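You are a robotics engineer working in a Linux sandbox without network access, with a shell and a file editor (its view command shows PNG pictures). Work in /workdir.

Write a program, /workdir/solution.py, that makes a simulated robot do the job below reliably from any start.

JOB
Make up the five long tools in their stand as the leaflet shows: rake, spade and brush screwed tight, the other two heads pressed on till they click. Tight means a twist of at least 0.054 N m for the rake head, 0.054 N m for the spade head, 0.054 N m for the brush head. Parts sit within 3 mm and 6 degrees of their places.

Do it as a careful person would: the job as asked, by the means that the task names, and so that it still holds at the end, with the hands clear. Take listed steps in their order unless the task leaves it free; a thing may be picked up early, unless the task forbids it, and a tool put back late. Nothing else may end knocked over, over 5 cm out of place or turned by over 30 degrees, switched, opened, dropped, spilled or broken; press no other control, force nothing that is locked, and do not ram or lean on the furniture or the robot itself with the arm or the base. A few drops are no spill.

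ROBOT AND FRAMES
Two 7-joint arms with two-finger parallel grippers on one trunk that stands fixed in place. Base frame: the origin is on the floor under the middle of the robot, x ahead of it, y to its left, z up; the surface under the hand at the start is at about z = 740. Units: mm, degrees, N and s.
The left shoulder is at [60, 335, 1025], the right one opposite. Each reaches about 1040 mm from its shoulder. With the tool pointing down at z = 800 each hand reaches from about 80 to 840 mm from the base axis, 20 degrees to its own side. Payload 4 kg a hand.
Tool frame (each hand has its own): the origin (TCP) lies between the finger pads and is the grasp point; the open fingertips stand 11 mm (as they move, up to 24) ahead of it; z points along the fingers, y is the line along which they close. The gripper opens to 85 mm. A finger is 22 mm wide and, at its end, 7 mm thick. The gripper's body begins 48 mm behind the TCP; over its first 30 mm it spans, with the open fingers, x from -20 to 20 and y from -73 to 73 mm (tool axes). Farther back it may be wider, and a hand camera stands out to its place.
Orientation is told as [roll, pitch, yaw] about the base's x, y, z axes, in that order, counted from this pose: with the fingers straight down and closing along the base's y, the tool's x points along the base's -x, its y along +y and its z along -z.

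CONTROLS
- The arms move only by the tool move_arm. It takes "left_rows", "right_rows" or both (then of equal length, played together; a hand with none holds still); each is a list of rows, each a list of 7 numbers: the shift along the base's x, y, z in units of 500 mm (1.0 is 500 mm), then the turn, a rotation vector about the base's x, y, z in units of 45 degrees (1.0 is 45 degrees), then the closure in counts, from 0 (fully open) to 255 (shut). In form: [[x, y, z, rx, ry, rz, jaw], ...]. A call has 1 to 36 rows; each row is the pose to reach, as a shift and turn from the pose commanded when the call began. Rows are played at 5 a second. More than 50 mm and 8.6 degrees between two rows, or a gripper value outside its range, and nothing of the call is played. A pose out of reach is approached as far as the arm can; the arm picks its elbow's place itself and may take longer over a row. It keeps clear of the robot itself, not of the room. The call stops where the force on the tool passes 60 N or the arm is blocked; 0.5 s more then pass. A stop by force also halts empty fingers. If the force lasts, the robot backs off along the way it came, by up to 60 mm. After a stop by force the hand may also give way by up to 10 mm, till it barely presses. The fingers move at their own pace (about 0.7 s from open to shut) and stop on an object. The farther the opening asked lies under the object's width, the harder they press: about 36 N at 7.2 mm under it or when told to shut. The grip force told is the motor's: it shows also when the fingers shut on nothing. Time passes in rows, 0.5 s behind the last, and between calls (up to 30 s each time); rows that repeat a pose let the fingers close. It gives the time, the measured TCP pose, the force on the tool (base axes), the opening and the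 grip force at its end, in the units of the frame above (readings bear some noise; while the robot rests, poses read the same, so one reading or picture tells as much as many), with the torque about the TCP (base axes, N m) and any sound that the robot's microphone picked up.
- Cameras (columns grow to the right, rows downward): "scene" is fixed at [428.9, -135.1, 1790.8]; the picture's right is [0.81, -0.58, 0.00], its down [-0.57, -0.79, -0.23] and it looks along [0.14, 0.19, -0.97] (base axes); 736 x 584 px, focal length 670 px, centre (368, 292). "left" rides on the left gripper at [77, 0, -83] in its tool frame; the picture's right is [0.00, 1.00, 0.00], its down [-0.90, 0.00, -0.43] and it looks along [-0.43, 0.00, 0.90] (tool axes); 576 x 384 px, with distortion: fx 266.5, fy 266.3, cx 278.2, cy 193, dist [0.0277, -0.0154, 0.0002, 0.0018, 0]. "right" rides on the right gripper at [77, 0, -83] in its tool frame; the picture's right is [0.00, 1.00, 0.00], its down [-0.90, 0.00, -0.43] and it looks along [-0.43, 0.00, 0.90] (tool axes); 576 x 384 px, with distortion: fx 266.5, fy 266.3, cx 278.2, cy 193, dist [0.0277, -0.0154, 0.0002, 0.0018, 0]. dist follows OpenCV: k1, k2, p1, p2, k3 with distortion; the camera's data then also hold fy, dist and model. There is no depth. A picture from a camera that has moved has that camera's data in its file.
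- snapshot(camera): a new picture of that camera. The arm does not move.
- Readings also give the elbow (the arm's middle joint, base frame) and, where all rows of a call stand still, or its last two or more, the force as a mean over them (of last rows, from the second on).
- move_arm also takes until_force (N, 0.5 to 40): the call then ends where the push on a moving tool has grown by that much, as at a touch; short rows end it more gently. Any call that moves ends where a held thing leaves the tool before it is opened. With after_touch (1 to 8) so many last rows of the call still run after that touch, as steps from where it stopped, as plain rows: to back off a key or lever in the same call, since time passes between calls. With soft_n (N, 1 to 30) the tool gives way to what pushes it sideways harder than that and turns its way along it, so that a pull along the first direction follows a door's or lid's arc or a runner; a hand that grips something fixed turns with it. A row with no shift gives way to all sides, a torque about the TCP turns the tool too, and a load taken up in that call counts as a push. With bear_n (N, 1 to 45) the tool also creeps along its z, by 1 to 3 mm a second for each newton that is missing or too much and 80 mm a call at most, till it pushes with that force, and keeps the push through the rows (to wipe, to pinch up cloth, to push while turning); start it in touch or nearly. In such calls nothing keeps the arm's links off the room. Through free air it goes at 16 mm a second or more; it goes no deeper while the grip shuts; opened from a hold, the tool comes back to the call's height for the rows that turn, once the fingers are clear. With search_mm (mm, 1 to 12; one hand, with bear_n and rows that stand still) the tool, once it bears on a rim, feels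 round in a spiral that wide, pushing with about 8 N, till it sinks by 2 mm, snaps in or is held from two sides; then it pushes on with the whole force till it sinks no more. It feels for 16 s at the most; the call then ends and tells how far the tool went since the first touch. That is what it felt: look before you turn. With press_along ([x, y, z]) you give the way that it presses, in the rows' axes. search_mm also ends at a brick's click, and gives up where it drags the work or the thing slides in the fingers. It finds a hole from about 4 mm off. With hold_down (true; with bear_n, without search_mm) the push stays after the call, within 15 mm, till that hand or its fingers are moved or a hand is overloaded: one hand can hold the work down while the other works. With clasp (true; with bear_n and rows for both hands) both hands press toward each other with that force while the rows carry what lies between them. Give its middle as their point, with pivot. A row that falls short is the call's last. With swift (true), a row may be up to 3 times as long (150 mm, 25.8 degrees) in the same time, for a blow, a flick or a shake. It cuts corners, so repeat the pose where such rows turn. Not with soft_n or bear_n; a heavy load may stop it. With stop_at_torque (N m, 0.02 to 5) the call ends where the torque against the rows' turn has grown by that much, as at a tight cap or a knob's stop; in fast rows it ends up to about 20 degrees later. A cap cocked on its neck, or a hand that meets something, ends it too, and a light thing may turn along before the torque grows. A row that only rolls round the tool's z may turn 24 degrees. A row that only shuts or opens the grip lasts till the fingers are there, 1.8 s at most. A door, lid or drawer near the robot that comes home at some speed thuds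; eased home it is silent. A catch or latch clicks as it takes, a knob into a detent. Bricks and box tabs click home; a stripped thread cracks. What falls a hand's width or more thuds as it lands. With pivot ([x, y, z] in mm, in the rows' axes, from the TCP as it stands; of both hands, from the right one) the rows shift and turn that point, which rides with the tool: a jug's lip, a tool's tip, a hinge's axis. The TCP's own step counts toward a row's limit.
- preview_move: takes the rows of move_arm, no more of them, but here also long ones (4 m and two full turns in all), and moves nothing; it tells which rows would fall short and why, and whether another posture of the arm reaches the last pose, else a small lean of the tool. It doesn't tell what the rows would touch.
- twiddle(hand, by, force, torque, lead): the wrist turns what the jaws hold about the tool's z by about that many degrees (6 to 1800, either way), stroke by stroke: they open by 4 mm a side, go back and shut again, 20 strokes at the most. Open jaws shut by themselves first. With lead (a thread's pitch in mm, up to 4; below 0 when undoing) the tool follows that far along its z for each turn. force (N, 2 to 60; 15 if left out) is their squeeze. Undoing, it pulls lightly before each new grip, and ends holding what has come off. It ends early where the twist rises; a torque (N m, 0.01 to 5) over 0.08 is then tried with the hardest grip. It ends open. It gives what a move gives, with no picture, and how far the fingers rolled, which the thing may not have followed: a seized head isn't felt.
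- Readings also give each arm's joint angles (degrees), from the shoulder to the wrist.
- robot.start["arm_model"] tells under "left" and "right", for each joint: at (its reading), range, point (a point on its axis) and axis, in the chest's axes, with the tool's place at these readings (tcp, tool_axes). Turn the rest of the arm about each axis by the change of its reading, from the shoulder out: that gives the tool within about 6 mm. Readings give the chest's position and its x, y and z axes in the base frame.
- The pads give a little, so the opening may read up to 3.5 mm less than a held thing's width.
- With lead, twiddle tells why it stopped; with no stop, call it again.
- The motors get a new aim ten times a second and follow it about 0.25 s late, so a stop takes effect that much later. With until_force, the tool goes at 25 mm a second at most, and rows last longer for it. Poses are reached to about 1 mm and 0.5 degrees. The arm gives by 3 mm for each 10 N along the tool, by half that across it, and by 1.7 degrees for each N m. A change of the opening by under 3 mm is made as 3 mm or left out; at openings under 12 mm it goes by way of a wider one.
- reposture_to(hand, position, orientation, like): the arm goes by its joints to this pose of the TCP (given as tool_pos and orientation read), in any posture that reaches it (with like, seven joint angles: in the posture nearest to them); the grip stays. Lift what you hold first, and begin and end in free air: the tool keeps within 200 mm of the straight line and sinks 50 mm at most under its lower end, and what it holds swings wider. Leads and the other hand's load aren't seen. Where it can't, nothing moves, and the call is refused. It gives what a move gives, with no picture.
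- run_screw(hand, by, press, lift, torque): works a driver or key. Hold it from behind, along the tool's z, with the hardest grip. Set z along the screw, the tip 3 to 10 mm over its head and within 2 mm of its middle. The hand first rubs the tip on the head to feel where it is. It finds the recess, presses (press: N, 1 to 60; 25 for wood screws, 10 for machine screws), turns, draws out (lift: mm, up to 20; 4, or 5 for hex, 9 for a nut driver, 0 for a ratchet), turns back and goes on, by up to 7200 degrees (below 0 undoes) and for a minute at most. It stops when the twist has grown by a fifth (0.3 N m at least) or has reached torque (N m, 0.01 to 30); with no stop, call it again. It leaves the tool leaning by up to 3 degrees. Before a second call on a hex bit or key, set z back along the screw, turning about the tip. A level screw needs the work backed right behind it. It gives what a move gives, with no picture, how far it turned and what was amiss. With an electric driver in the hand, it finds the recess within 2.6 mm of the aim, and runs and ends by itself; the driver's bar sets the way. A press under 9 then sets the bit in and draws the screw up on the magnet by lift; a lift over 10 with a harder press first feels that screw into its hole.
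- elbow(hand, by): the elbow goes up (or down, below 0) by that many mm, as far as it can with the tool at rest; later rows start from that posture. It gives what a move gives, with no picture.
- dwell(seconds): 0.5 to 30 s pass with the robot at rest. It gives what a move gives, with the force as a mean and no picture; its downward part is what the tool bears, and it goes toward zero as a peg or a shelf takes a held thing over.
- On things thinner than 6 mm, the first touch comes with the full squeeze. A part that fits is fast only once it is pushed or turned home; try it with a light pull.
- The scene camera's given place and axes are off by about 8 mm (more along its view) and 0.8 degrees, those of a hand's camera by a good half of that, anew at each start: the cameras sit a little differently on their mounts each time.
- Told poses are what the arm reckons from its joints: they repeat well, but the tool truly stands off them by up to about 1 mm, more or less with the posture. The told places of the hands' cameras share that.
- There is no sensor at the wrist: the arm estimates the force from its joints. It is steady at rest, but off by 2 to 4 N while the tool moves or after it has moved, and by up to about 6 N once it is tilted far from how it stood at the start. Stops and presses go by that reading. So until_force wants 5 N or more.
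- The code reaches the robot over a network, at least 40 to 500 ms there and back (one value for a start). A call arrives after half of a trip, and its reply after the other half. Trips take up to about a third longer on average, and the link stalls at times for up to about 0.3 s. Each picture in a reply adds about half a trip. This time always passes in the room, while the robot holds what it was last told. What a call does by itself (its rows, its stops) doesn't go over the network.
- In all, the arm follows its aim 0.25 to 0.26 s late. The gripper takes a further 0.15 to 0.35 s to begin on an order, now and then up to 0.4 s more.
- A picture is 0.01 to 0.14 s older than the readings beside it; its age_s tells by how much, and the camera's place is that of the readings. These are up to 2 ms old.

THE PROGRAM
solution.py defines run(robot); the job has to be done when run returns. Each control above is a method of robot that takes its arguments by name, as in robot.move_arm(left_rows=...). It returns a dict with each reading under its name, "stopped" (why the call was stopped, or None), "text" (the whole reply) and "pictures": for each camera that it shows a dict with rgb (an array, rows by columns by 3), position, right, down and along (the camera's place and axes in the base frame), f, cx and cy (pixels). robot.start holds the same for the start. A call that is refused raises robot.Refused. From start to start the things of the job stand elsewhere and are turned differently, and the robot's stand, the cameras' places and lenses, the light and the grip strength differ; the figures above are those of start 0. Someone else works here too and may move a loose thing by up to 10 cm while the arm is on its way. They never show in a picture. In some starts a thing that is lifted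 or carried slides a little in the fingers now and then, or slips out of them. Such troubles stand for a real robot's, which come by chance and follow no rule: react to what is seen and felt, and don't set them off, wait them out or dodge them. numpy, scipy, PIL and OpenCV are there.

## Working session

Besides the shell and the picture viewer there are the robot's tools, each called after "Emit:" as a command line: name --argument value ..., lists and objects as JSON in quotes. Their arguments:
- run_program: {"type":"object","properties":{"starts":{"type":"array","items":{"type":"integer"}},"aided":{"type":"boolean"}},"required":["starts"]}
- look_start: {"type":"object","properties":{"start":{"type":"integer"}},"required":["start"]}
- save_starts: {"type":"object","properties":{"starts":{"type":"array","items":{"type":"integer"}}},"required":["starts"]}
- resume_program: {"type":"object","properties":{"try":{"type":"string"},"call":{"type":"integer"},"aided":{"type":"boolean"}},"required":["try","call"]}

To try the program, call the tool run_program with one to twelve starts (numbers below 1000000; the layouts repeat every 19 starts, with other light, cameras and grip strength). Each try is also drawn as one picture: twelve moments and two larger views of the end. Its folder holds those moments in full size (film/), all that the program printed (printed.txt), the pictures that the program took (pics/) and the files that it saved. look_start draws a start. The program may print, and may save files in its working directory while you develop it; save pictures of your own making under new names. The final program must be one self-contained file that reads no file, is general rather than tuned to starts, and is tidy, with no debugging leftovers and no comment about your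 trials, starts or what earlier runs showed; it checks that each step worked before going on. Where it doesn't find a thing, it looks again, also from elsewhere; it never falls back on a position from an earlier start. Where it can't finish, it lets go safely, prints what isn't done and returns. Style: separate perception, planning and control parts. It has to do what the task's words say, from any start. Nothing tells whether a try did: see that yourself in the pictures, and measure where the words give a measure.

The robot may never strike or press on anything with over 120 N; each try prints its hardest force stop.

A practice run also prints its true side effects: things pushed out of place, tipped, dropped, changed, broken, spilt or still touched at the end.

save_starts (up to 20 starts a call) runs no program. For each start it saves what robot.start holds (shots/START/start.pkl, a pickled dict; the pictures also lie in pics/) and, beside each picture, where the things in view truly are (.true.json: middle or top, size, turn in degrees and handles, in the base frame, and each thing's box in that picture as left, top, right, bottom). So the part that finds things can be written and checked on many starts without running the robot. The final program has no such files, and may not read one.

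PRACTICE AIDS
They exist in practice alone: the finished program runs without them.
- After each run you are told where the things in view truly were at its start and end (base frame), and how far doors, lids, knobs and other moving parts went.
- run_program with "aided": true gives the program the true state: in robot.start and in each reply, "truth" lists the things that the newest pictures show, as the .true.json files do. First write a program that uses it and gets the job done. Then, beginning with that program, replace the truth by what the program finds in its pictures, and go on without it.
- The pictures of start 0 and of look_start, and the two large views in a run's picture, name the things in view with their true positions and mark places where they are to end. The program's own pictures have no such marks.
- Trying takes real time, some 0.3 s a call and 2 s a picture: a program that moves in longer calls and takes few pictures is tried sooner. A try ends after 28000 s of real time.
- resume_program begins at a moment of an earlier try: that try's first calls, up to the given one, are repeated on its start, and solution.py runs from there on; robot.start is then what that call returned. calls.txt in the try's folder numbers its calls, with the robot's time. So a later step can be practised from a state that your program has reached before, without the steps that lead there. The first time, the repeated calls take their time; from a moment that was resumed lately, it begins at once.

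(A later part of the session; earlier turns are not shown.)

View /workdir/dev/m0.png

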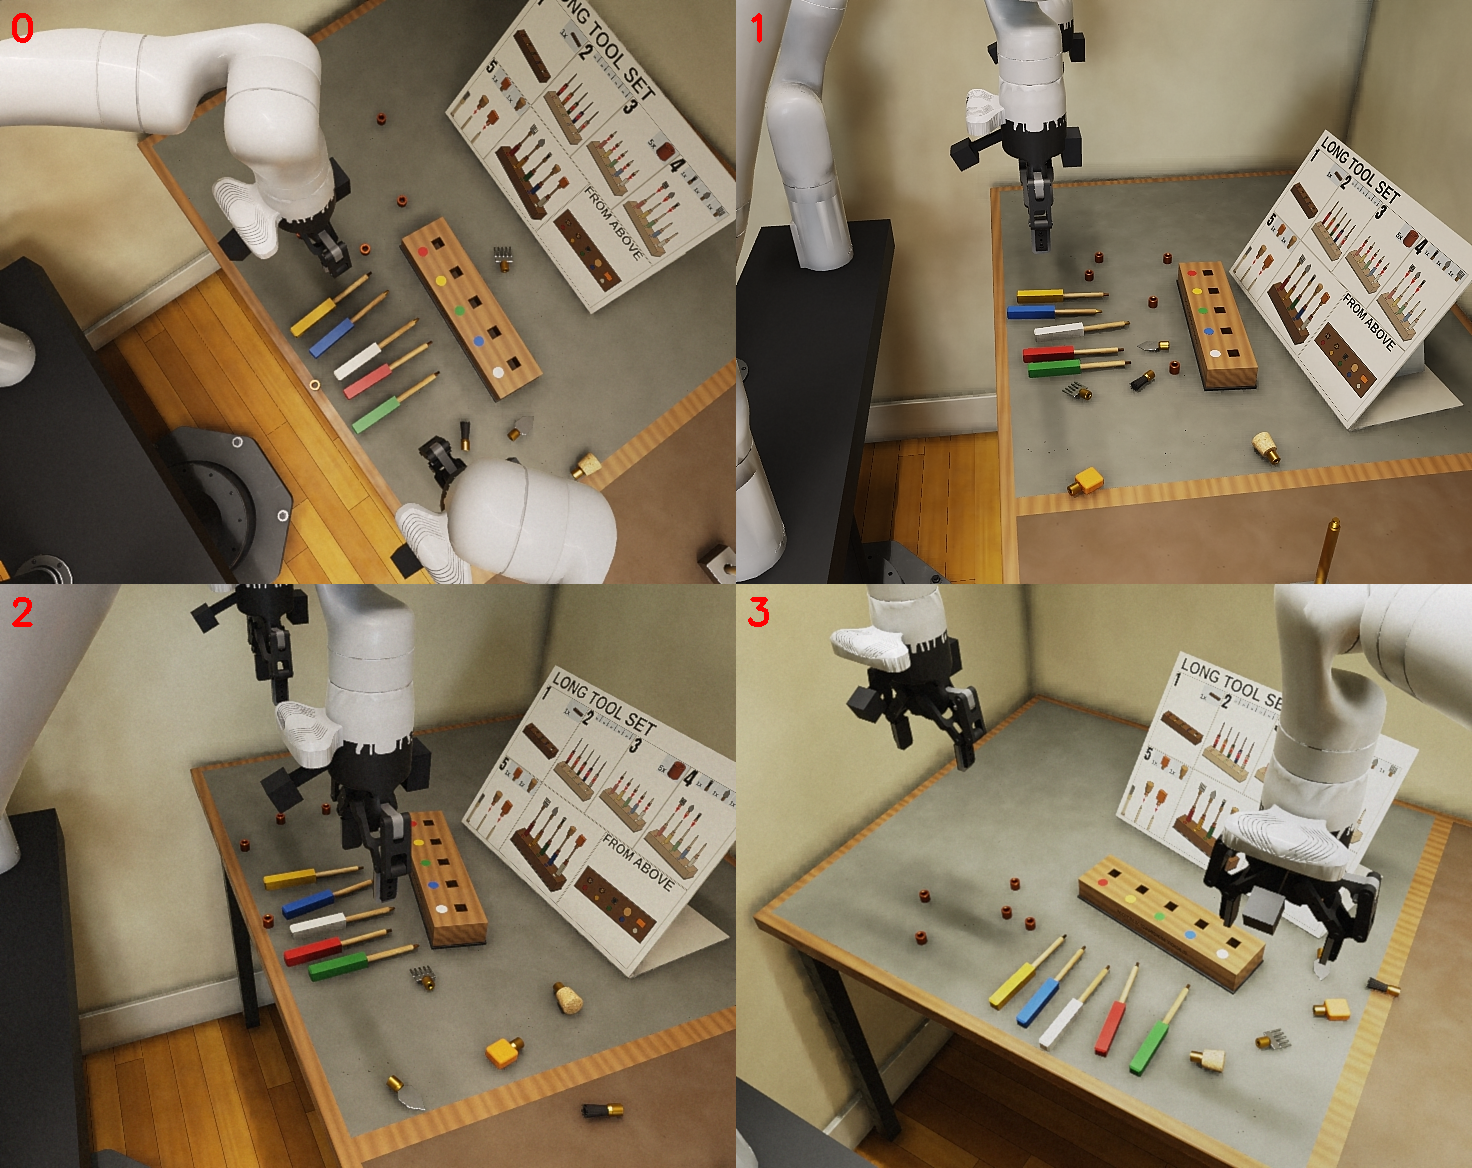

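View /workdir/dev/m1.png

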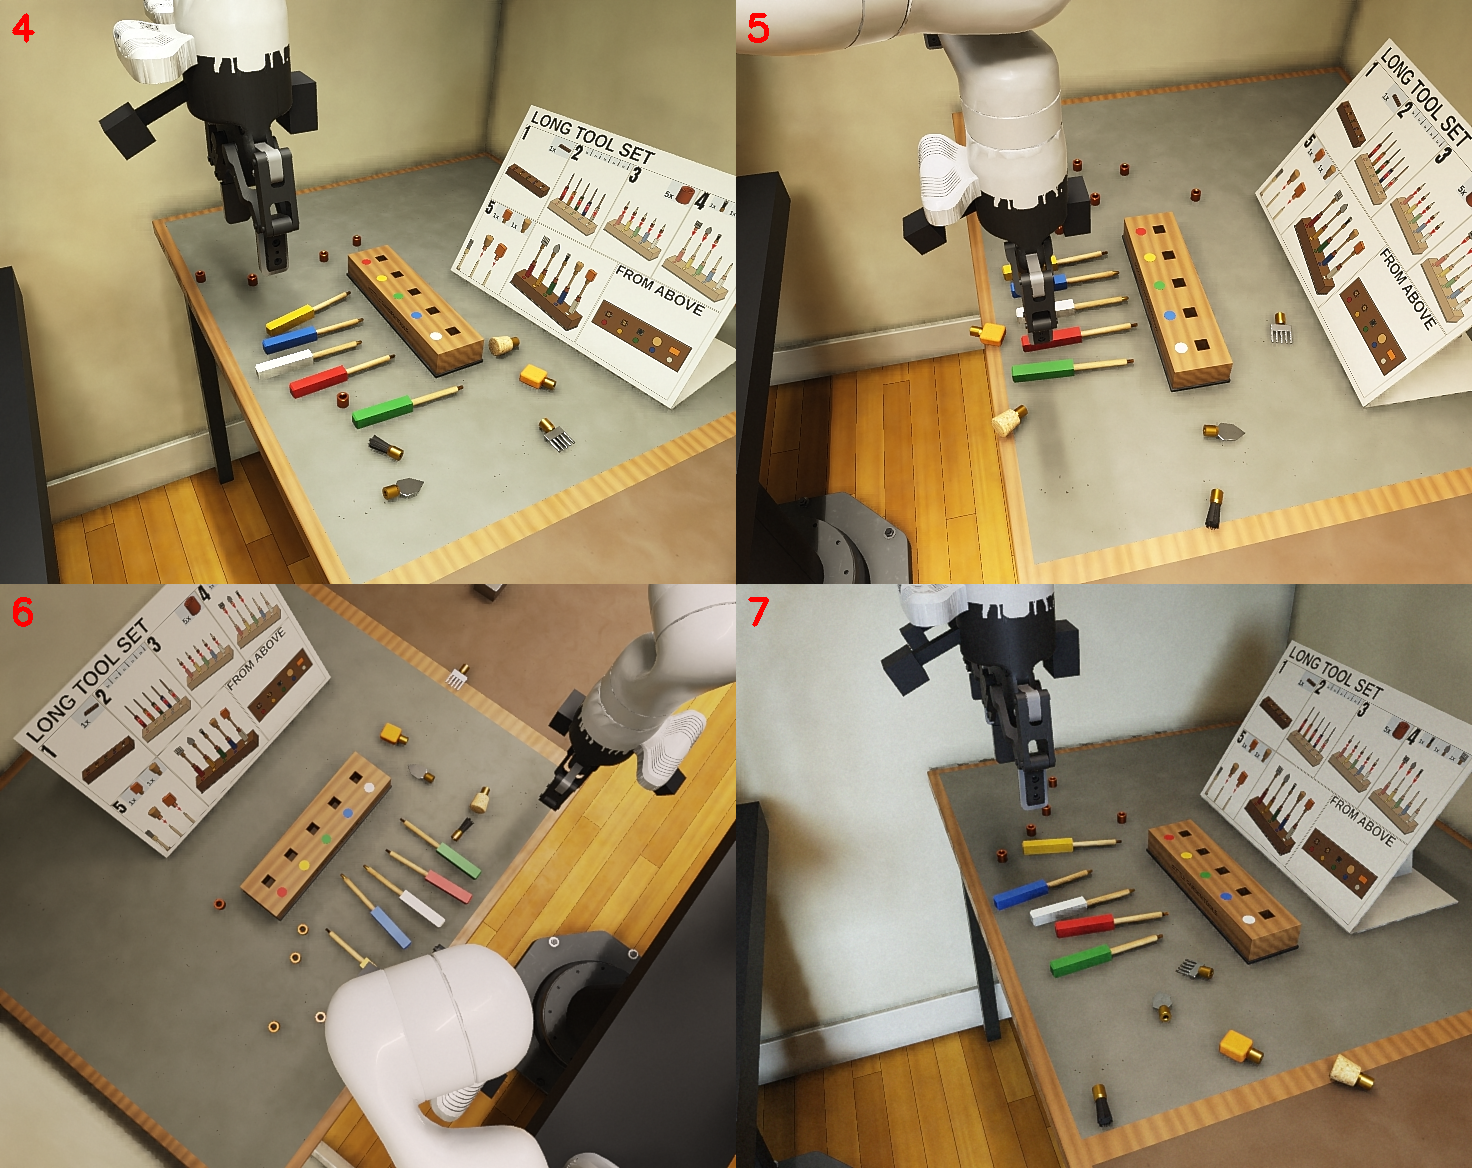

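View /workdir/dev/m2.png

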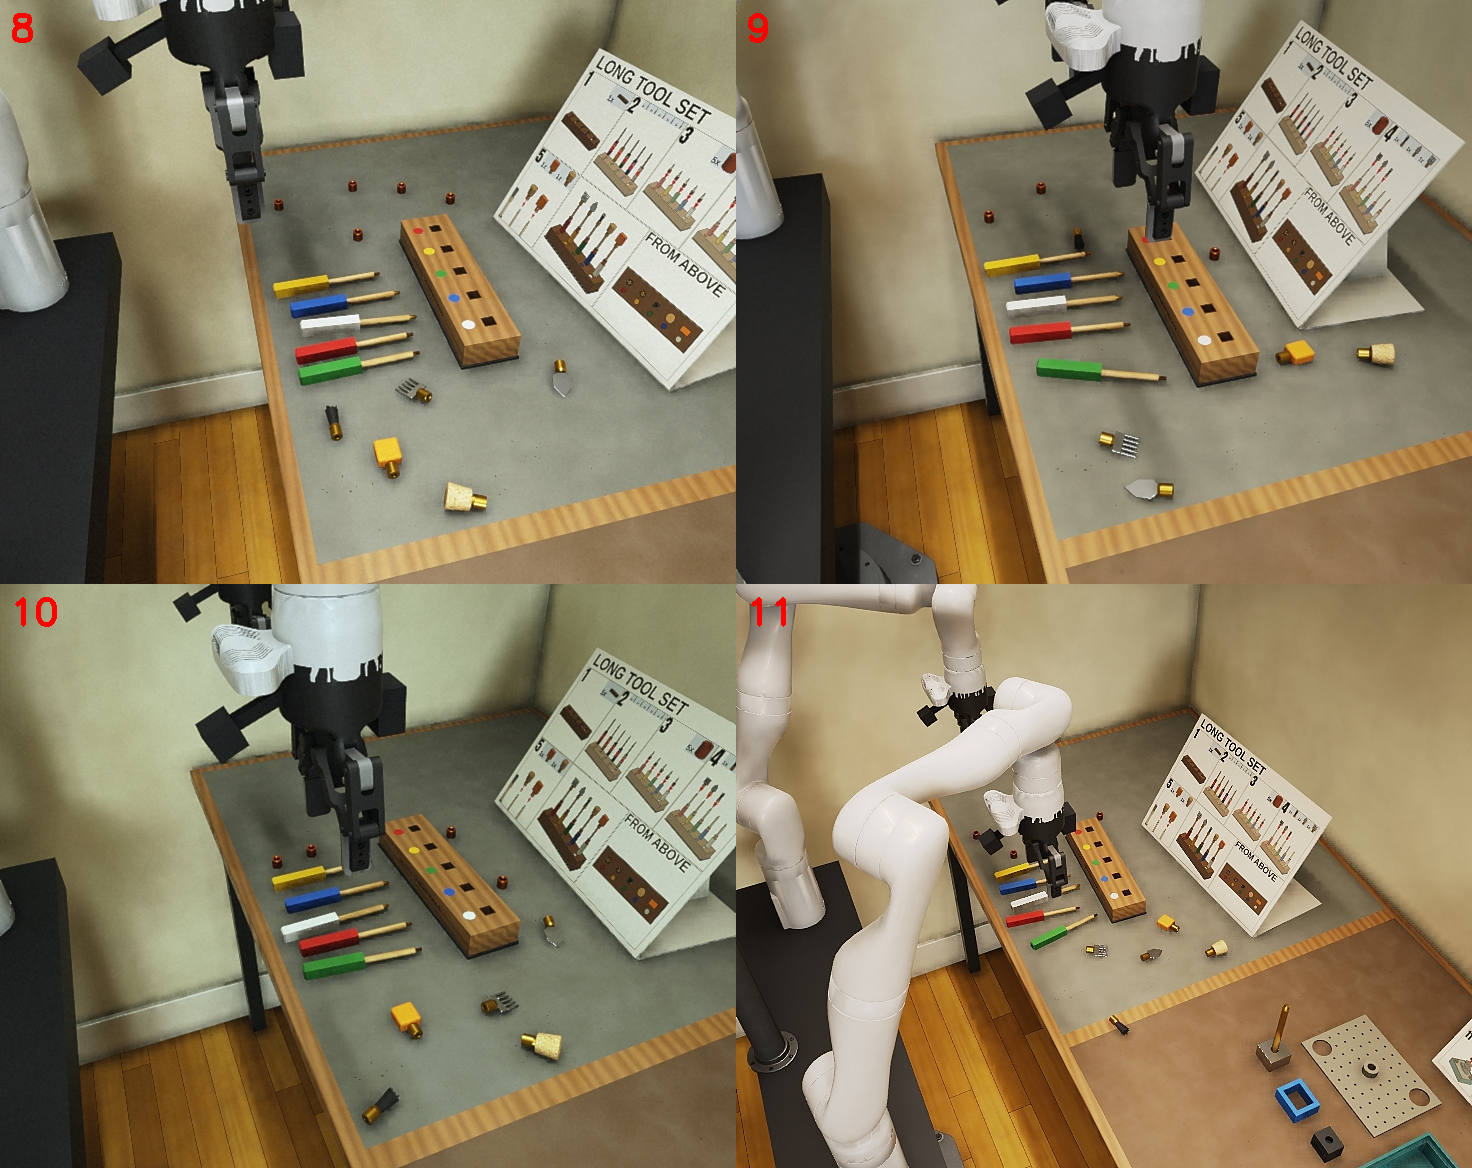

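View /workdir/dev/m3.png

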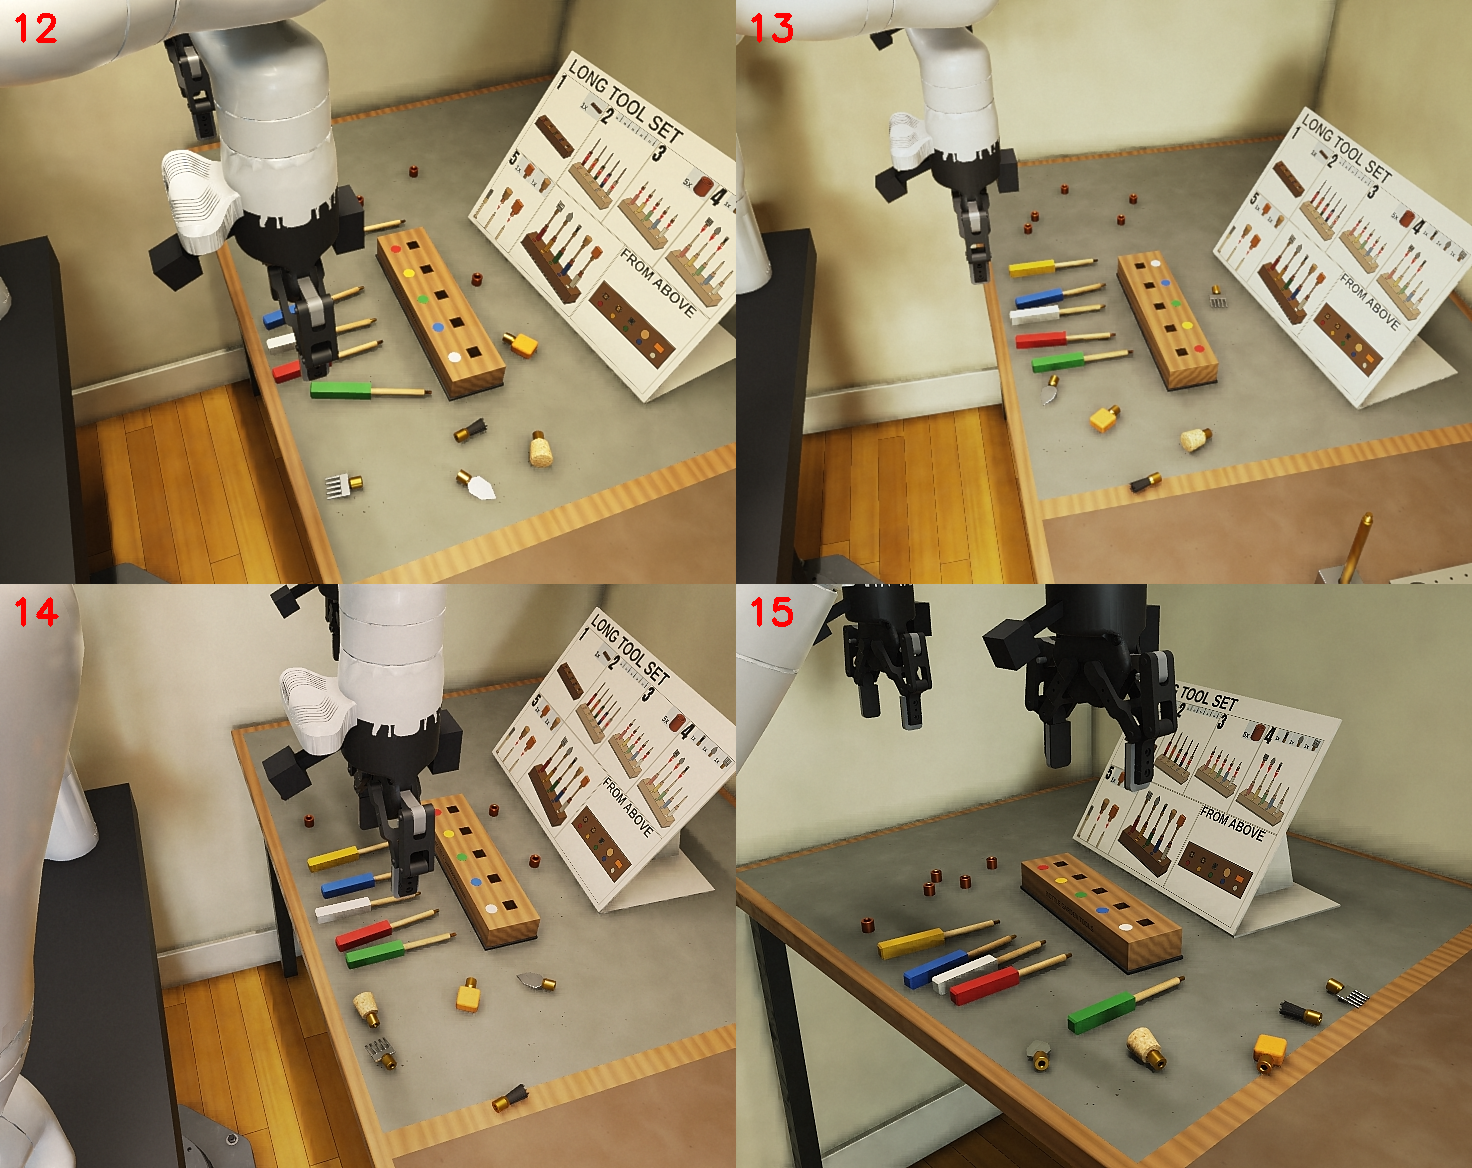

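View /workdir/dev/m4.png

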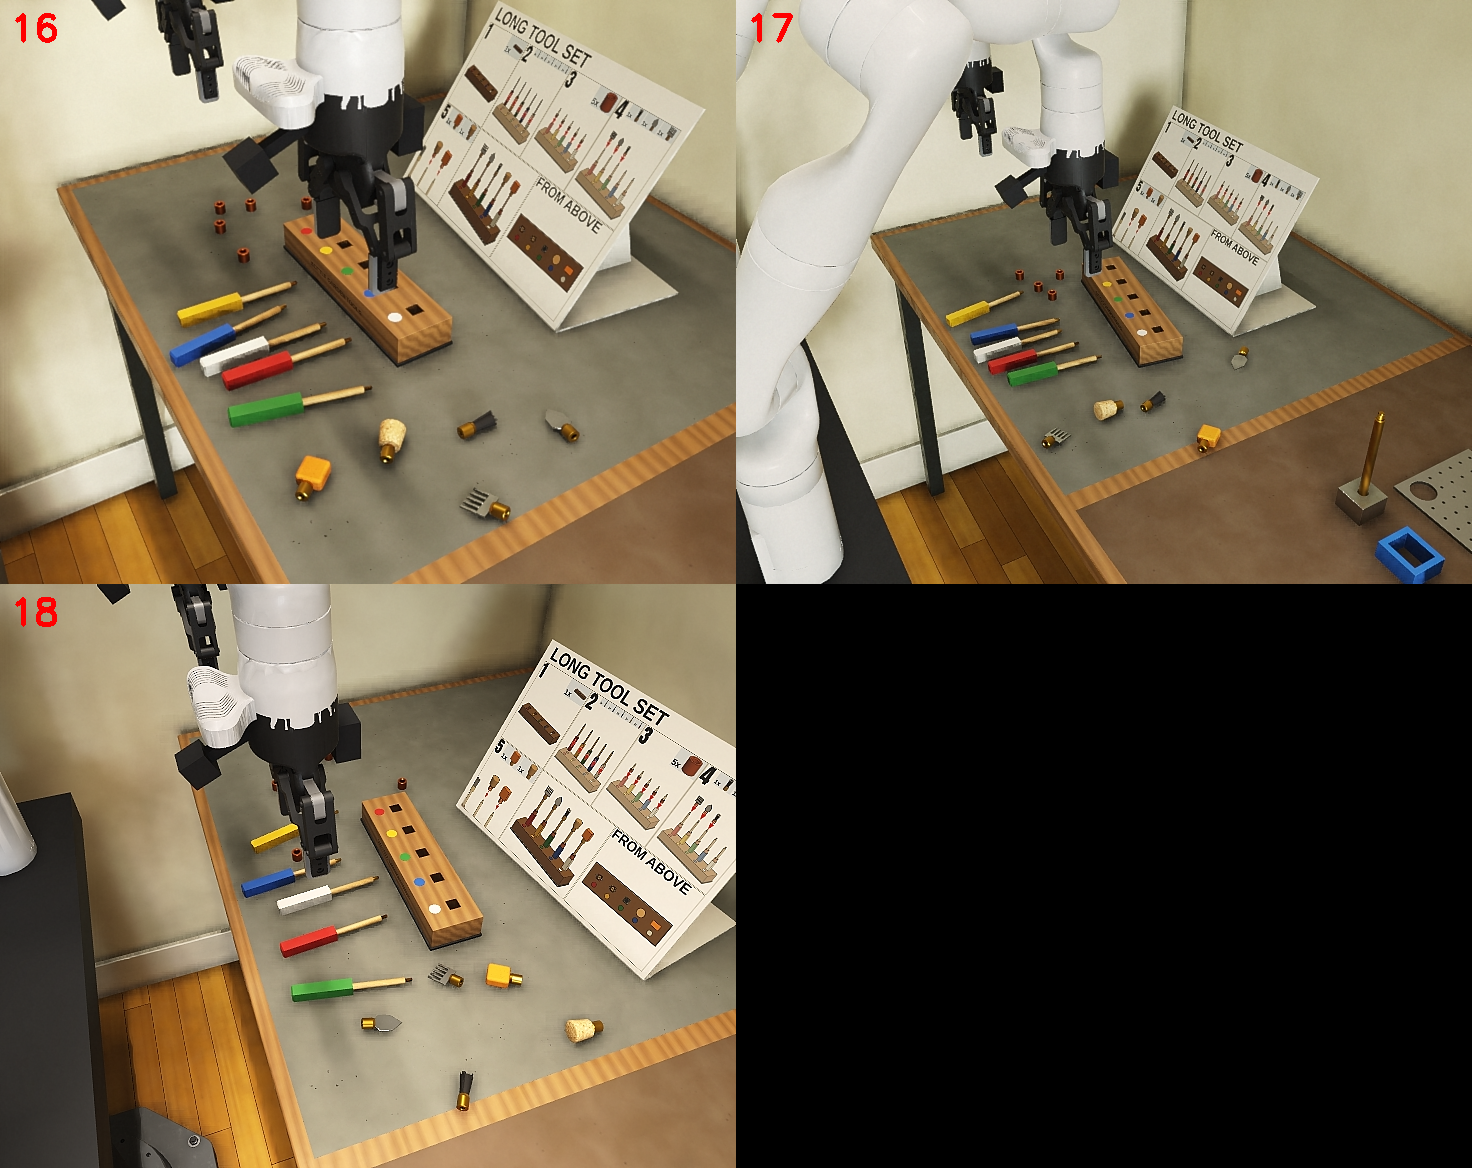

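```bash
cd /workdir; cat > dev/tab.py <<'E'
import json,glob
for s in range(19):
    t=json.load(open(f'shots/{s}/pics/000_scene.true.json'))
    print('---',s)
    for x in t['things']:
        print('  %-20s'%x['name'],x['centre'],x['size'],x['yaw'],x['tilt'],x['foot_top_z'],[k for k in x if k not in('name','centre','size','yaw','tilt','foot_top_z','box')] or '')
E
python3 dev/tab.py | head -130; python3 - <<'E'
import json,collections,numpy as np
d=collections.defaultdict(list)
for s in range(19):
    t=json.load(open(f'/workdir/shots/{s}/pics/000_scene.true.json'))
    for x in t['things']: d[x['name']].append(x['centre']+[x['yaw'],x['tilt']])
for k,v in d.items():
    v=np.array(v);print(k,len(v),v.min(0),v.max(0))
print(np.array(d['tool stand']))
E
```

```text
--- 0
  tool stand           [697.0, -33.0, 761.0] [294.0, 80.0, 42.0] -96.0 0 [740.0, 782.0] 
  red tool handle      [540.0, -37.0, 748.0] [16.0, 16.0, 160.0] -94.0 90 [740.0, 756.0] 
  ferrule              [721.0, 176.0, 747.0] [16.0, 16.0, 15.0] -27.0 0 [740.0, 755.0] 
  yellow tool handle   [529.0, 101.0, 748.0] [16.0, 16.0, 160.0] -86.0 90 [740.0, 756.0] 
  ferrule              [782.0, 318.0, 747.0] [16.0, 16.0, 15.0] -53.0 0 [740.0, 755.0] 
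  green tool handle    [520.0, -84.0, 748.0] [16.0, 16.0, 160.0] -92.0 90 [740.0, 756.0] 
  ferrule              [431.0, 9.0, 747.0] [16.0, 16.0, 15.0] -123.0 0 [740.0, 755.0] 
  blue tool handle     [533.0, 58.0, 748.0] [16.0, 16.0, 160.0] -85.0 90 [740.0, 756.0] 
  ferrule              [622.0, 143.0, 747.0] [16.0, 16.0, 15.0] -64.0 0 [740.0, 755.0] 
  white tool handle    [545.0, 0.0, 748.0] [16.0, 16.0, 160.0] -90.0 90 [740.0, 756.0] 
  ferrule              [553.0, 227.0, 747.0] [16.0, 16.0, 15.0] 42.0 0 [740.0, 755.0] 
  rake head            [797.0, -1.0, 745.0] [28.0, 14.0, 44.0] 146.0 101 [734.0, 756.0] 
  spade head           [652.0, -228.0, 745.0] [24.0, 14.0, 52.0] 94.0 99 [734.0, 756.0] 
  brush head           [572.0, -188.0, 747.0] [15.0, 15.0, 40.0] 147.0 89 [738.0, 756.0] 
  tamper head          [689.0, -328.0, 751.0] [27.0, 27.0, 42.0] 179.0 83 [735.0, 768.0] 
  wiper head           [544.0, -318.0, 748.0] [28.0, 16.0, 46.0] 98.0 90 [740.0, 756.0] 
--- 1
  tool stand           [724.0, 23.0, 761.0] [294.0, 80.0, 42.0] -93.0 0 [740.0, 782.0] 
  red tool handle      [489.0, -15.0, 748.0] [16.0, 16.0, 160.0] -91.0 90 [740.0, 756.0] 
  ferrule              [538.0, 200.0, 747.0] [16.0, 16.0, 15.0] 92.0 0 [740.0, 755.0] 
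  yellow tool handle   [486.0, 142.0, 748.0] [16.0, 16.0, 160.0] -94.0 90 [740.0, 756.0] 
  ferrule              [564.0, 257.0, 747.0] [16.0, 16.0, 15.0] -106.0 0 [740.0, 755.0] 
  green tool handle    [495.0, -50.0, 748.0] [16.0, 16.0, 160.0] -90.0 90 [740.0, 756.0] 
  ferrule              [690.0, 238.0, 747.0] [16.0, 16.0, 15.0] -83.0 0 [740.0, 755.0] 
  blue tool handle     [468.0, 96.0, 748.0] [16.0, 16.0, 160.0] -96.0 90 [740.0, 756.0] 
  ferrule              [638.0, 104.0, 747.0] [16.0, 16.0, 15.0] 179.0 0 [740.0, 755.0] 
  white tool handle    [510.0, 43.0, 748.0] [16.0, 16.0, 160.0] -84.0 90 [740.0, 756.0] 
  ferrule              [640.0, -71.0, 747.0] [16.0, 16.0, 15.0] -22.0 0 [740.0, 755.0] 
  rake head            [487.0, -102.0, 745.0] [28.0, 14.0, 44.0] -141.0 101 [734.0, 756.0] 
  spade head           [617.0, -10.0, 745.0] [24.0, 14.0, 52.0] -105.0 99 [734.0, 756.0] 
  brush head           [587.0, -92.0, 747.0] [15.0, 15.0, 40.0] 125.0 89 [738.0, 756.0] 
  tamper head          [731.0, -260.0, 751.0] [27.0, 27.0, 42.0] -74.0 83 [735.0, 768.0] 
  wiper head           [476.0, -284.0, 748.0] [28.0, 16.0, 46.0] 119.0 90 [740.0, 756.0] 
--- 2
  tool stand           [714.0, 27.0, 761.0] [294.0, 80.0, 42.0] -103.0 0 [740.0, 782.0] 
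  red tool handle      [522.0, -60.0, 748.0] [16.0, 16.0, 160.0] -88.0 90 [740.0, 756.0] 
  ferrule              [441.0, 23.0, 747.0] [16.0, 16.0, 15.0] -166.0 0 [740.0, 755.0] 
  yellow tool handle   [538.0, 102.0, 748.0] [16.0, 16.0, 160.0] -95.0 90 [740.0, 756.0] 
  ferrule              [532.0, 279.0, 747.0] [16.0, 16.0, 15.0] -116.0 0 [740.0, 755.0] 
  green tool handle    [545.0, -100.0, 748.0] [16.0, 16.0, 160.0] -90.0 90 [740.0, 756.0] 
  ferrule              [700.0, 294.0, 747.0] [16.0, 16.0, 15.0] -55.0 0 [740.0, 755.0] 
  blue tool handle     [546.0, 45.0, 748.0] [16.0, 16.0, 160.0] -80.0 90 [740.0, 756.0] 
  ferrule              [454.0, 221.0, 747.0] [16.0, 16.0, 15.0] 166.0 0 [740.0, 755.0] 
  white tool handle    [545.0, -14.0, 748.0] [16.0, 16.0, 160.0] -90.0 90 [740.0, 756.0] 
  ferrule              [617.0, 282.0, 747.0] [16.0, 16.0, 15.0] -66.0 0 [740.0, 755.0] 
  rake head            [608.0, -155.0, 745.0] [28.0, 14.0, 44.0] 174.0 101 [734.0, 756.0] 
  spade head           [512.0, -315.0, 745.0] [24.0, 14.0, 52.0] 27.0 99 [734.0, 756.0] 
  brush head           [706.0, -412.0, 747.0] [15.0, 15.0, 40.0] 68.0 89 [738.0, 756.0] 
  tamper head          [761.0, -256.0, 751.0] [27.0, 27.0, 42.0] 84.0 83 [735.0, 768.0] 
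  wiper head           [647.0, -303.0, 748.0] [28.0, 16.0, 46.0] -77.0 90 [740.0, 756.0] 
--- 3
  tool stand           [659.0, 61.0, 761.0] [294.0, 80.0, 42.0] -101.0 0 [740.0, 782.0] 
  red tool handle      [493.0, 50.0, 748.0] [16.0, 16.0, 160.0] -80.0 90 [740.0, 756.0] 
  ferrule              [559.0, 241.0, 747.0] [16.0, 16.0, 15.0] 118.0 0 [740.0, 755.0] 
  yellow tool handle   [487.0, 191.0, 748.0] [16.0, 16.0, 160.0] -96.0 90 [740.0, 756.0] 
  ferrule              [619.0, 311.0, 747.0] [16.0, 16.0, 15.0] 87.0 0 [740.0, 755.0] 
  green tool handle    [492.0, -16.0, 748.0] [16.0, 16.0, 160.0] -91.0 90 [740.0, 756.0] 
  ferrule              [526.0, 419.0, 747.0] [16.0, 16.0, 15.0] -45.0 0 [740.0, 755.0] 
  blue tool handle     [481.0, 148.0, 748.0] [16.0, 16.0, 160.0] -92.0 90 [740.0, 756.0] 
  ferrule              [455.0, 365.0, 747.0] [16.0, 16.0, 15.0] 161.0 0 [740.0, 755.0] 
  white tool handle    [466.0, 101.0, 748.0] [16.0, 16.0, 160.0] -93.0 90 [740.0, 756.0] 
  ferrule              [560.0, 286.0, 747.0] [16.0, 16.0, 15.0] -10.0 0 [740.0, 755.0] 
  rake head            [545.0, -148.0, 745.0] [28.0, 14.0, 44.0] 50.0 101 [734.0, 756.0] 
  spade head           [701.0, -166.0, 745.0] [24.0, 14.0, 52.0] -72.0 99 [734.0, 756.0] 
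  brush head           [702.0, -254.0, 747.0] [15.0, 15.0, 40.0] -170.0 89 [738.0, 756.0] 
  tamper head          [473.0, -87.0, 751.0] [27.0, 27.0, 42.0] 103.0 83 [735.0, 768.0] 
  wiper head           [628.0, -201.0, 748.0] [28.0, 16.0, 46.0] 31.0 90 [740.0, 756.0] 
--- 4
  tool stand           [712.0, 35.0, 761.0] [294.0, 80.0, 42.0] -90.0 0 [740.0, 782.0] 
  red tool handle      [560.0, -53.0, 748.0] [16.0, 16.0, 160.0] -89.0 90 [740.0, 756.0] 
  ferrule              [534.0, -100.0, 747.0] [16.0, 16.0, 15.0] -25.0 0 [740.0, 755.0] 
  yellow tool handle   [574.0, 102.0, 748.0] [16.0, 16.0, 160.0] -76.0 90 [740.0, 756.0] 
  ferrule              [445.0, 275.0, 747.0] [16.0, 16.0, 15.0] 68.0 0 [740.0, 755.0] 
  green tool handle    [610.0, -145.0, 748.0] [16.0, 16.0, 160.0] -93.0 90 [740.0, 756.0] 
  ferrule              [735.0, 268.0, 747.0] [16.0, 16.0, 15.0] 99.0 0 [740.0, 755.0] 
  blue tool handle     [558.0, 48.0, 748.0] [16.0, 16.0, 160.0] -91.0 90 [740.0, 756.0] 
  ferrule              [658.0, 244.0, 747.0] [16.0, 16.0, 15.0] -159.0 0 [740.0, 755.0] 
  white tool handle    [531.0, -1.0, 748.0] [16.0, 16.0, 160.0] -91.0 90 [740.0, 756.0] 
  ferrule              [521.0, 227.0, 747.0] [16.0, 16.0, 15.0] -40.0 0 [740.0, 755.0] 
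  rake head            [747.0, -271.0, 745.0] [28.0, 14.0, 44.0] 7.0 101 [734.0, 756.0] 
  spade head           [539.0, -259.0, 745.0] [24.0, 14.0, 52.0] 90.0 99 [734.0, 756.0] 
  brush head           [547.0, -199.0, 747.0] [15.0, 15.0, 40.0] -145.0 89 [738.0, 756.0] 
  tamper head          [794.0, -103.0, 751.0] [27.0, 27.0, 42.0] 1.0 83 [735.0, 768.0] 
  wiper head           [793.0, -182.0, 748.0] [28.0, 16.0, 46.0] -155.0 90 [740.0, 756.0] 
--- 5
  tool stand           [734.0, 34.0, 761.0] [294.0, 80.0, 42.0] -91.0 0 [740.0, 782.0] 
  red tool handle      [595.0, 0.0, 748.0] [16.0, 16.0, 160.0] -90.0 90 [740.0, 756.0] 
  ferrule              [839.0, 244.0, 747.0] [16.0, 16.0, 15.0] 154.0 0 [740.0, 755.0] 
  yellow tool handle   [587.0, 140.0, 748.0] [16.0, 16.0, 160.0] -86.0 90 [740.0, 756.0] 
  ferrule              [740.0, 334.0, 747.0] [16.0, 16.0, 15.0] 168.0 0 [740.0, 755.0] 
  green tool handle    [575.0, -52.0, 748.0] [16.0, 16.0, 160.0] -95.0 90 [740.0, 756.0] 
  ferrule              [675.0, 270.0, 747.0] [16.0, 16.0, 15.0] -120.0 0 [740.0, 755.0] 
  blue tool handle     [594.0, 100.0, 748.0] [16.0, 16.0, 160.0] -89.0 90 [740.0, 756.0] 
  ferrule              [605.0, 215.0, 747.0] [16.0, 16.0, 15.0] -68.0 0 [740.0, 755.0] 
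  white tool handle    [595.0, 50.0, 748.0] [16.0, 16.0, 160.0] -90.0 90 [740.0, 756.0] 
  ferrule              [664.0, 363.0, 747.0] [16.0, 16.0, 15.0] 95.0 0 [740.0, 755.0] 
  rake head            [868.0, -48.0, 745.0] [28.0, 14.0, 44.0] -17.0 101 [734.0, 756.0] 
  spade head           [738.0, -184.0, 745.0] [24.0, 14.0, 52.0] 78.0 99 [734.0, 756.0] 
  brush head           [693.0, -275.0, 747.0] [15.0, 15.0, 40.0] 149.0 89 [738.0, 756.0] 
  tamper head          [485.0, -113.0, 752.0] [27.0, 27.0, 42.0] 13.0 83 [735.0, 768.0] 
  wiper head           [472.0, 29.0, 748.0] [28.0, 16.0, 46.0] 65.0 90 [740.0, 756.0] 
--- 6
  tool stand           [713.0, 157.0, 761.0] [294.0, 80.0, 42.0] -91.0 0 [740.0, 782.0] 
  red tool handle      [533.0, 99.0, 748.0] [16.0, 16.0, 160.0] -84.0 90 [740.0, 756.0] 
  ferrule              [618.0, 335.0, 747.0] [16.0, 16.0, 15.0] -2.0 0 [740.0, 755.0] 
  yellow tool handle   [529.0, 274.0, 748.0] [16.0, 16.0, 160.0] -93.0 90 [740.0, 756.0] 
  ferrule              [637.0, 293.0, 747.0] [16.0, 16.0, 15.0] -106.0 0 [740.0, 755.0] 
  green tool handle    [545.0, 50.0, 748.0] [16.0, 16.0, 160.0] -90.0 90 [740.0, 756.0] 
  ferrule              [578.0, 438.0, 747.0] [16.0, 16.0, 15.0] -45.0 0 [740.0, 755.0] 
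  blue tool handle     [566.0, 198.0, 748.0] [16.0, 16.0, 160.0] -100.0 90 [740.0, 756.0] 
  ferrule              [529.0, 382.0, 747.0] [16.0, 16.0, 15.0] -160.0 0 [740.0, 755.0] 
  white tool handle    [545.0, 150.0, 748.0] [16.0, 16.0, 160.0] -90.0 90 [740.0, 756.0] 
  ferrule              [770.0, 343.0, 747.0] [16.0, 16.0, 15.0] -155.0 0 [740.0, 755.0] 
  rake head            [700.0, -220.0, 745.0] [28.0, 14.0, 44.0] 179.0 101 [734.0, 756.0] 
  spade head           [648.0, -37.0, 745.0] [24.0, 14.0, 52.0] 93.0 99 [734.0, 756.0] 
  brush head           [533.0, 4.0, 747.0] [15.0, 15.0, 40.0] 172.0 89 [738.0, 756.0] 
  tamper head          [537.0, -59.0, 752.0] [27.0, 27.0, 42.0] -105.0 83 [735.0, 768.0] 
  wiper head           [721.0, -62.0, 748.0] [28.0, 16.0, 46.0] 101.0 90 [740.0, 756.0] 
--- 7
  tool stand           [800.0, -79.0, 761.0] [294.0, 80.0, 42.0] -87.0 0 [740.0, 782.0] 
  red tool handle      [634.0, -92.0, 748.0] [16.0, 16.0, 160.0] -97.0 90 [740.0, 756.0] 
  ferrule              [530.0, 122.0, 747.0] [16.0, 16.0, 15.0] -116.0 0 [740.0, 755.0] 
  yellow tool handle   [644.0, 114.0, 748.0] [16.0, 16.0, 160.0] -104.0 90 [740.0, 756.0] 
  ferrule              [750.0, 165.0, 747.0] [16.0, 16.0, 15.0] -106.0 0 [740.0, 755.0] 
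  green tool handle    [606.0, -149.0, 748.0] [16.0, 16.0, 160.0] -86.0 90 [740.0, 756.0] 
  ferrule              [636.0, 236.0, 747.0] [16.0, 16.0, 15.0] -68.0 0 [740.0, 755.0] 
  blue tool handle     [570.0, 20.0, 748.0] [16.0, 16.0, 160.0] -80.0 90 [740.0, 756.0] 
  ferrule              [594.0, 181.0, 747.0] [16.0, 16.0, 15.0] 63.0 0 [740.0, 755.0] 
  white tool handle    [611.0, -40.0, 748.0] [16.0, 16.0, 160.0] -86.0 90 [740.0, 756.0] 
tool stand 19 [ 642.  -79.  761. -103.    0.] [800. 169. 761.  92.   0.]
red tool handle 19 [476. -94. 748. -99.  90.] [634. 101. 748. -80.  90.]
ferrule 95 [ 419. -100.  747. -180.    0.] [839. 491. 747. 179.   0.]
yellow tool handle 19 [ 469.   86.  748. -104.   90.] [644. 290. 748. -76.  90.]
green tool handle 19 [ 488. -170.  748. -113.   90.] [610.  57. 748. -82.  90.]
blue tool handle 19 [ 468.   -8.  748. -100.   90.] [594. 198. 748. -80.  90.]
white tool handle 19 [466. -50. 748. -96.  90.] [611. 150. 748. -84.  90.]
rake head 19 [ 417. -322.  745. -170.  101.] [868. 102. 745. 179. 101.]
spade head 19 [ 472. -315.  745. -135.   99.] [791.   3. 745. 171.  99.]
brush head 19 [ 436. -412.  747. -178.   89.] [715. 144. 747. 172.  89.]
tamper head 19 [ 418. -426.  751. -180.   83.] [836. -59. 752. 179.  83.]
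wiper head 19 [ 450. -400.  748. -178.   90.] [793.  29. 748. 177.  90.]
[[ 697.  -33.  761.  -96.    0.]
 [ 724.   23.  761.  -93.    0.]
 [ 714.   27.  761. -103.    0.]
 [ 659.   61.  761. -101.    0.]
 [ 712.   35.  761.  -90.    0.]
 [ 734.   34.  761.  -91.    0.]
 [ 713.  157.  761.  -91.    0.]
 [ 800.  -79.  761.  -87.    0.]
 [ 653.  169.  761.  -90.    0.]
 [ 642.  -45.  761.  -91.    0.]
 [ 697.  153.  761.  -89.    0.]
 [ 691.  166.  761.  -94.    0.]
 [ 686.   85.  761.  -91.    0.]
 [ 741.   59.  761.   92.    0.]
 [ 649.   60.  761.  -92.    0.]
 [ 721.   13.  761. -103.    0.]
 [ 649.   42.  761.  -88.    0.]
 [ 682.  -61.  761.  -99.    0.]
 [ 658.   76.  761.  -90.    0.]]Traceback (most recent call last):
  File "/workdir/dev/tab.py", line 6, in <module>
    print('  %-20s'%x['name'],x['centre'],x['size'],x['yaw'],x['tilt'],x['foot_top_z'],[k for k in x if k not in('name','centre','size','yaw','tilt','foot_top_z','box')] or '')
    ~~~~~^^^^^^^^^^^^^^^^^^^^^^^^^^^^^^^^^^^^^^^^^^^^^^^^^^^^^^^^^^^^^^^^^^^^^^^^^^^^^^^^^^^^^^^^^^^^^^^^^^^^^^^^^^^^^^^^^^^^^^^^^^^^^^^^^^^^^^^^^^^^^^^^^^^^^^^^^^^^^^^^^^^^^^^
BrokenPipeError: [Errno 32] Broken pipe
```

Emit:
look_start --start 13

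```text
time_s: 0.0
left_tool_pos: [438.9, 321.1, 1052.4]
left_orientation: [-0.1, -0.1, 0.1]
left_wrist_force: [0.0, 0.0, 0.0]
left_torque: [0.0, 0.0, 0.0]
left_gripper_width: 85.0
left_grasp_force: 0.0
left_joint angles: [-51.3, 39.0, -93.7, 92.5, 38.9, 90.3, 136.8]
left_elbow: [213.1, 540.0, 1355.9]
right_tool_pos: [444.9, -116.7, 1062.4]
right_orientation: [0.0, 0.0, 0.0]
right_wrist_force: [0.0, 0.0, 0.0]
right_torque: [0.0, 0.0, 0.0]
right_gripper_width: 85.0
right_grasp_force: 0.0
right_joint angles: [4.2, 21.9, -36.8, 80.8, 13.1, 81.5, 139.1]
right_elbow: [213.8, -325.0, 1417.0]
chest position: [-0.1, -0.0, 1024.9]
chest axes: [[1.0, 0.0, 0.0], [0.0, 1.0, 0.0], [0.0, 0.0, 1.0]]
pictures: runs/002_start13/pics/000_scene.png, runs/002_start13/pics/000_right.png, runs/002_start13/pics/000_left.png
```

View /workdir/runs/002_start13/pics/000_scene.png

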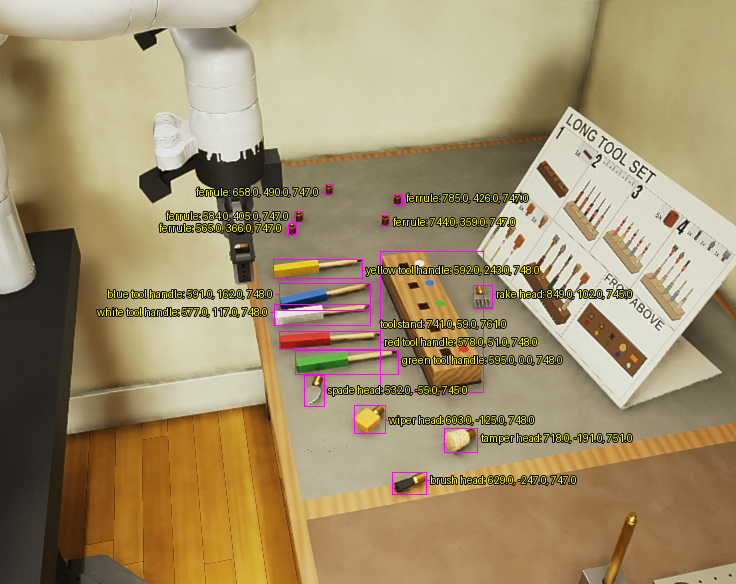

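View /workdir/runs/002_start13/pics/000_right.png

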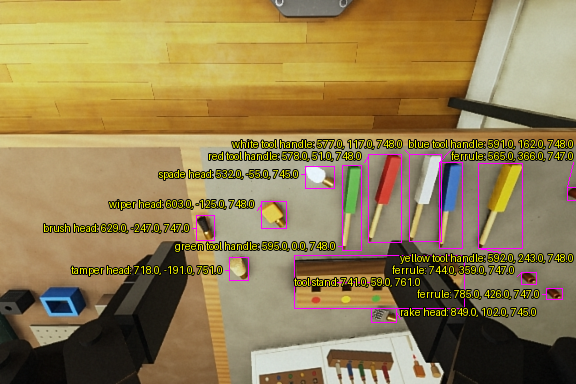

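```bash
cd /workdir; cat > dev/g.py <<'E'
import numpy as np, pickle
def ray(p,u,v):
    return np.array(p['along'])+np.array(p['right'])*(u-p['cx'])/p['f']+np.array(p['down'])*(v-p['cy'])/p['f']
def hit(p,u,v,z):
    r=ray(p,u,v);o=np.array(p['position']);return o+r*(z-o[2])/r[2]
def S(s): return pickle.load(open(f'/workdir/shots/{s}/start.pkl','rb'))
E
python3 - <<'E'
import sys;sys.path.insert(0,'dev')
from g import *
p=S(0)['pictures']['scene']
print(hit(p,447,113,740),hit(p,590,313,740))
p=S(1)['pictures']['scene']
a,b=hit(p,1229-736,273,740),hit(p,1349-736,428,740);print(a,b)
for z in (900,950,975,1000,1050):print(hit(p,1325-736,130,z))
p=S(13)['pictures']['scene']
a,b=hit(p,1213-736,252,740),hit(p,1359-736,408,740);print(a,b)
for z in (900,950,975,1000,1050):print(hit(p,1304-736,107,z))
E
```

```text
[869.96807996 246.47109372 740.        ] [ 843.29244532 -166.57289253  740.        ]
[797.56061495 141.29810954 740.        ] [ 860.95498875 -256.60337466  740.        ]
[1036.09141762  364.96205277  900.        ]
[987.97857587 261.09303917 950.        ]
[963.922155   209.15853237 975.        ]
[ 939.86573413  157.22402557 1000.        ]
[ 891.75289238   53.35501197 1050.        ]
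[879.39524058 207.28694527 740.        ] [ 960.20486682 -198.53201406  740.        ]
[1119.03364637  408.46004471  900.        ]
[1069.77248257  317.5056437   950.        ]
[1045.14190067  272.02844319  975.        ]
[1020.51131877  226.55124269 1000.        ]
[ 971.25015497  135.59684168 1050.        ]
```

```bash
cd /workdir; cat > dev/lib0.py <<'E'
import numpy as np, cv2
from scipy.spatial.transform import Rotation as Rot
R0 = np.diag([-1.0, 1.0, -1.0])
def R_of(rpy): return Rot.from_euler('xyz', rpy, degrees=True).as_matrix() @ R0
def rpy_of(R): return Rot.from_matrix(R @ R0).as_euler('xyz', degrees=True)
CAM_P=np.array([77.,0,-83]); CAM_Z=np.array([-0.4311,0,0.9023])
class Arm:
    def __init__(s, robot, side):
        s.robot=robot; s.side=side; s.jaw=0; s.sync(robot.start)
    def sync(s,r):
        s.r=r; s.p=np.array(r[s.side+'_tool_pos'],float); s.R=R_of(r[s.side+'_orientation'])
    def rows(s,p,R,jaw,step=40,astep=8):
        d=np.array(p,float)-s.p; rv=Rot.from_matrix(R@s.R.T).as_rotvec(degrees=True)
        n=max(1,int(np.ceil(max(np.linalg.norm(d)/step,np.linalg.norm(rv)/astep))))
        return [list(d*k/n/500)+list(rv*k/n/45)+[jaw] for k in range(1,n+1)]
    def move(s,p=None,R=None,jaw=None,step=40,astep=8,hold=0,**kw):
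        p=s.p if p is None else np.array(p,float); R=s.R if R is None else R
        if jaw is not None: s.jaw=jaw
        rows=s.rows(p,R,s.jaw,step,astep); rows+= [rows[-1]]*hold
        r=s.robot.move_arm(**{s.side+'_rows':rows},**kw)
        s.r=r
        if r['stopped'] or kw: s.sync(r)
        else: s.p=p; s.R=R
        return r
def save(pic,name): cv2.imwrite(name,cv2.cvtColor(pic['rgb'],cv2.COLOR_RGB2BGR))
E
cat dev/lib0.py > solution.py; cat >> solution.py <<'E'
def run(robot):
    L=Arm(robot,'left'); A=Arm(robot,'right')
    print(robot.start.keys())
    print(robot.start.get('truth'))
    r=L.move([450,420,1050]); print(r['text']); print(r.keys(), r['pictures'].keys())
    # leaflet
    R=R_of([0,-35,0])
    def campose(c,R): return np.array(c)-R@CAM_P
    for c in ([680,40,1000],[790,-100,1020],[790,0,1020],[790,90,1020],[790,180,1020],[740,170,900],[740,40,900],[730,-90,900]):
        r=A.move(campose(c,R),R,jaw=0)
        print(c,r['stopped'],r['right_tool_pos'],r['right_orientation'],r['right_joint angles'])
    print(r['text'])
    r=robot.snapshot(camera='right'); print(r['text'])
E
```

```text
(no output)
```

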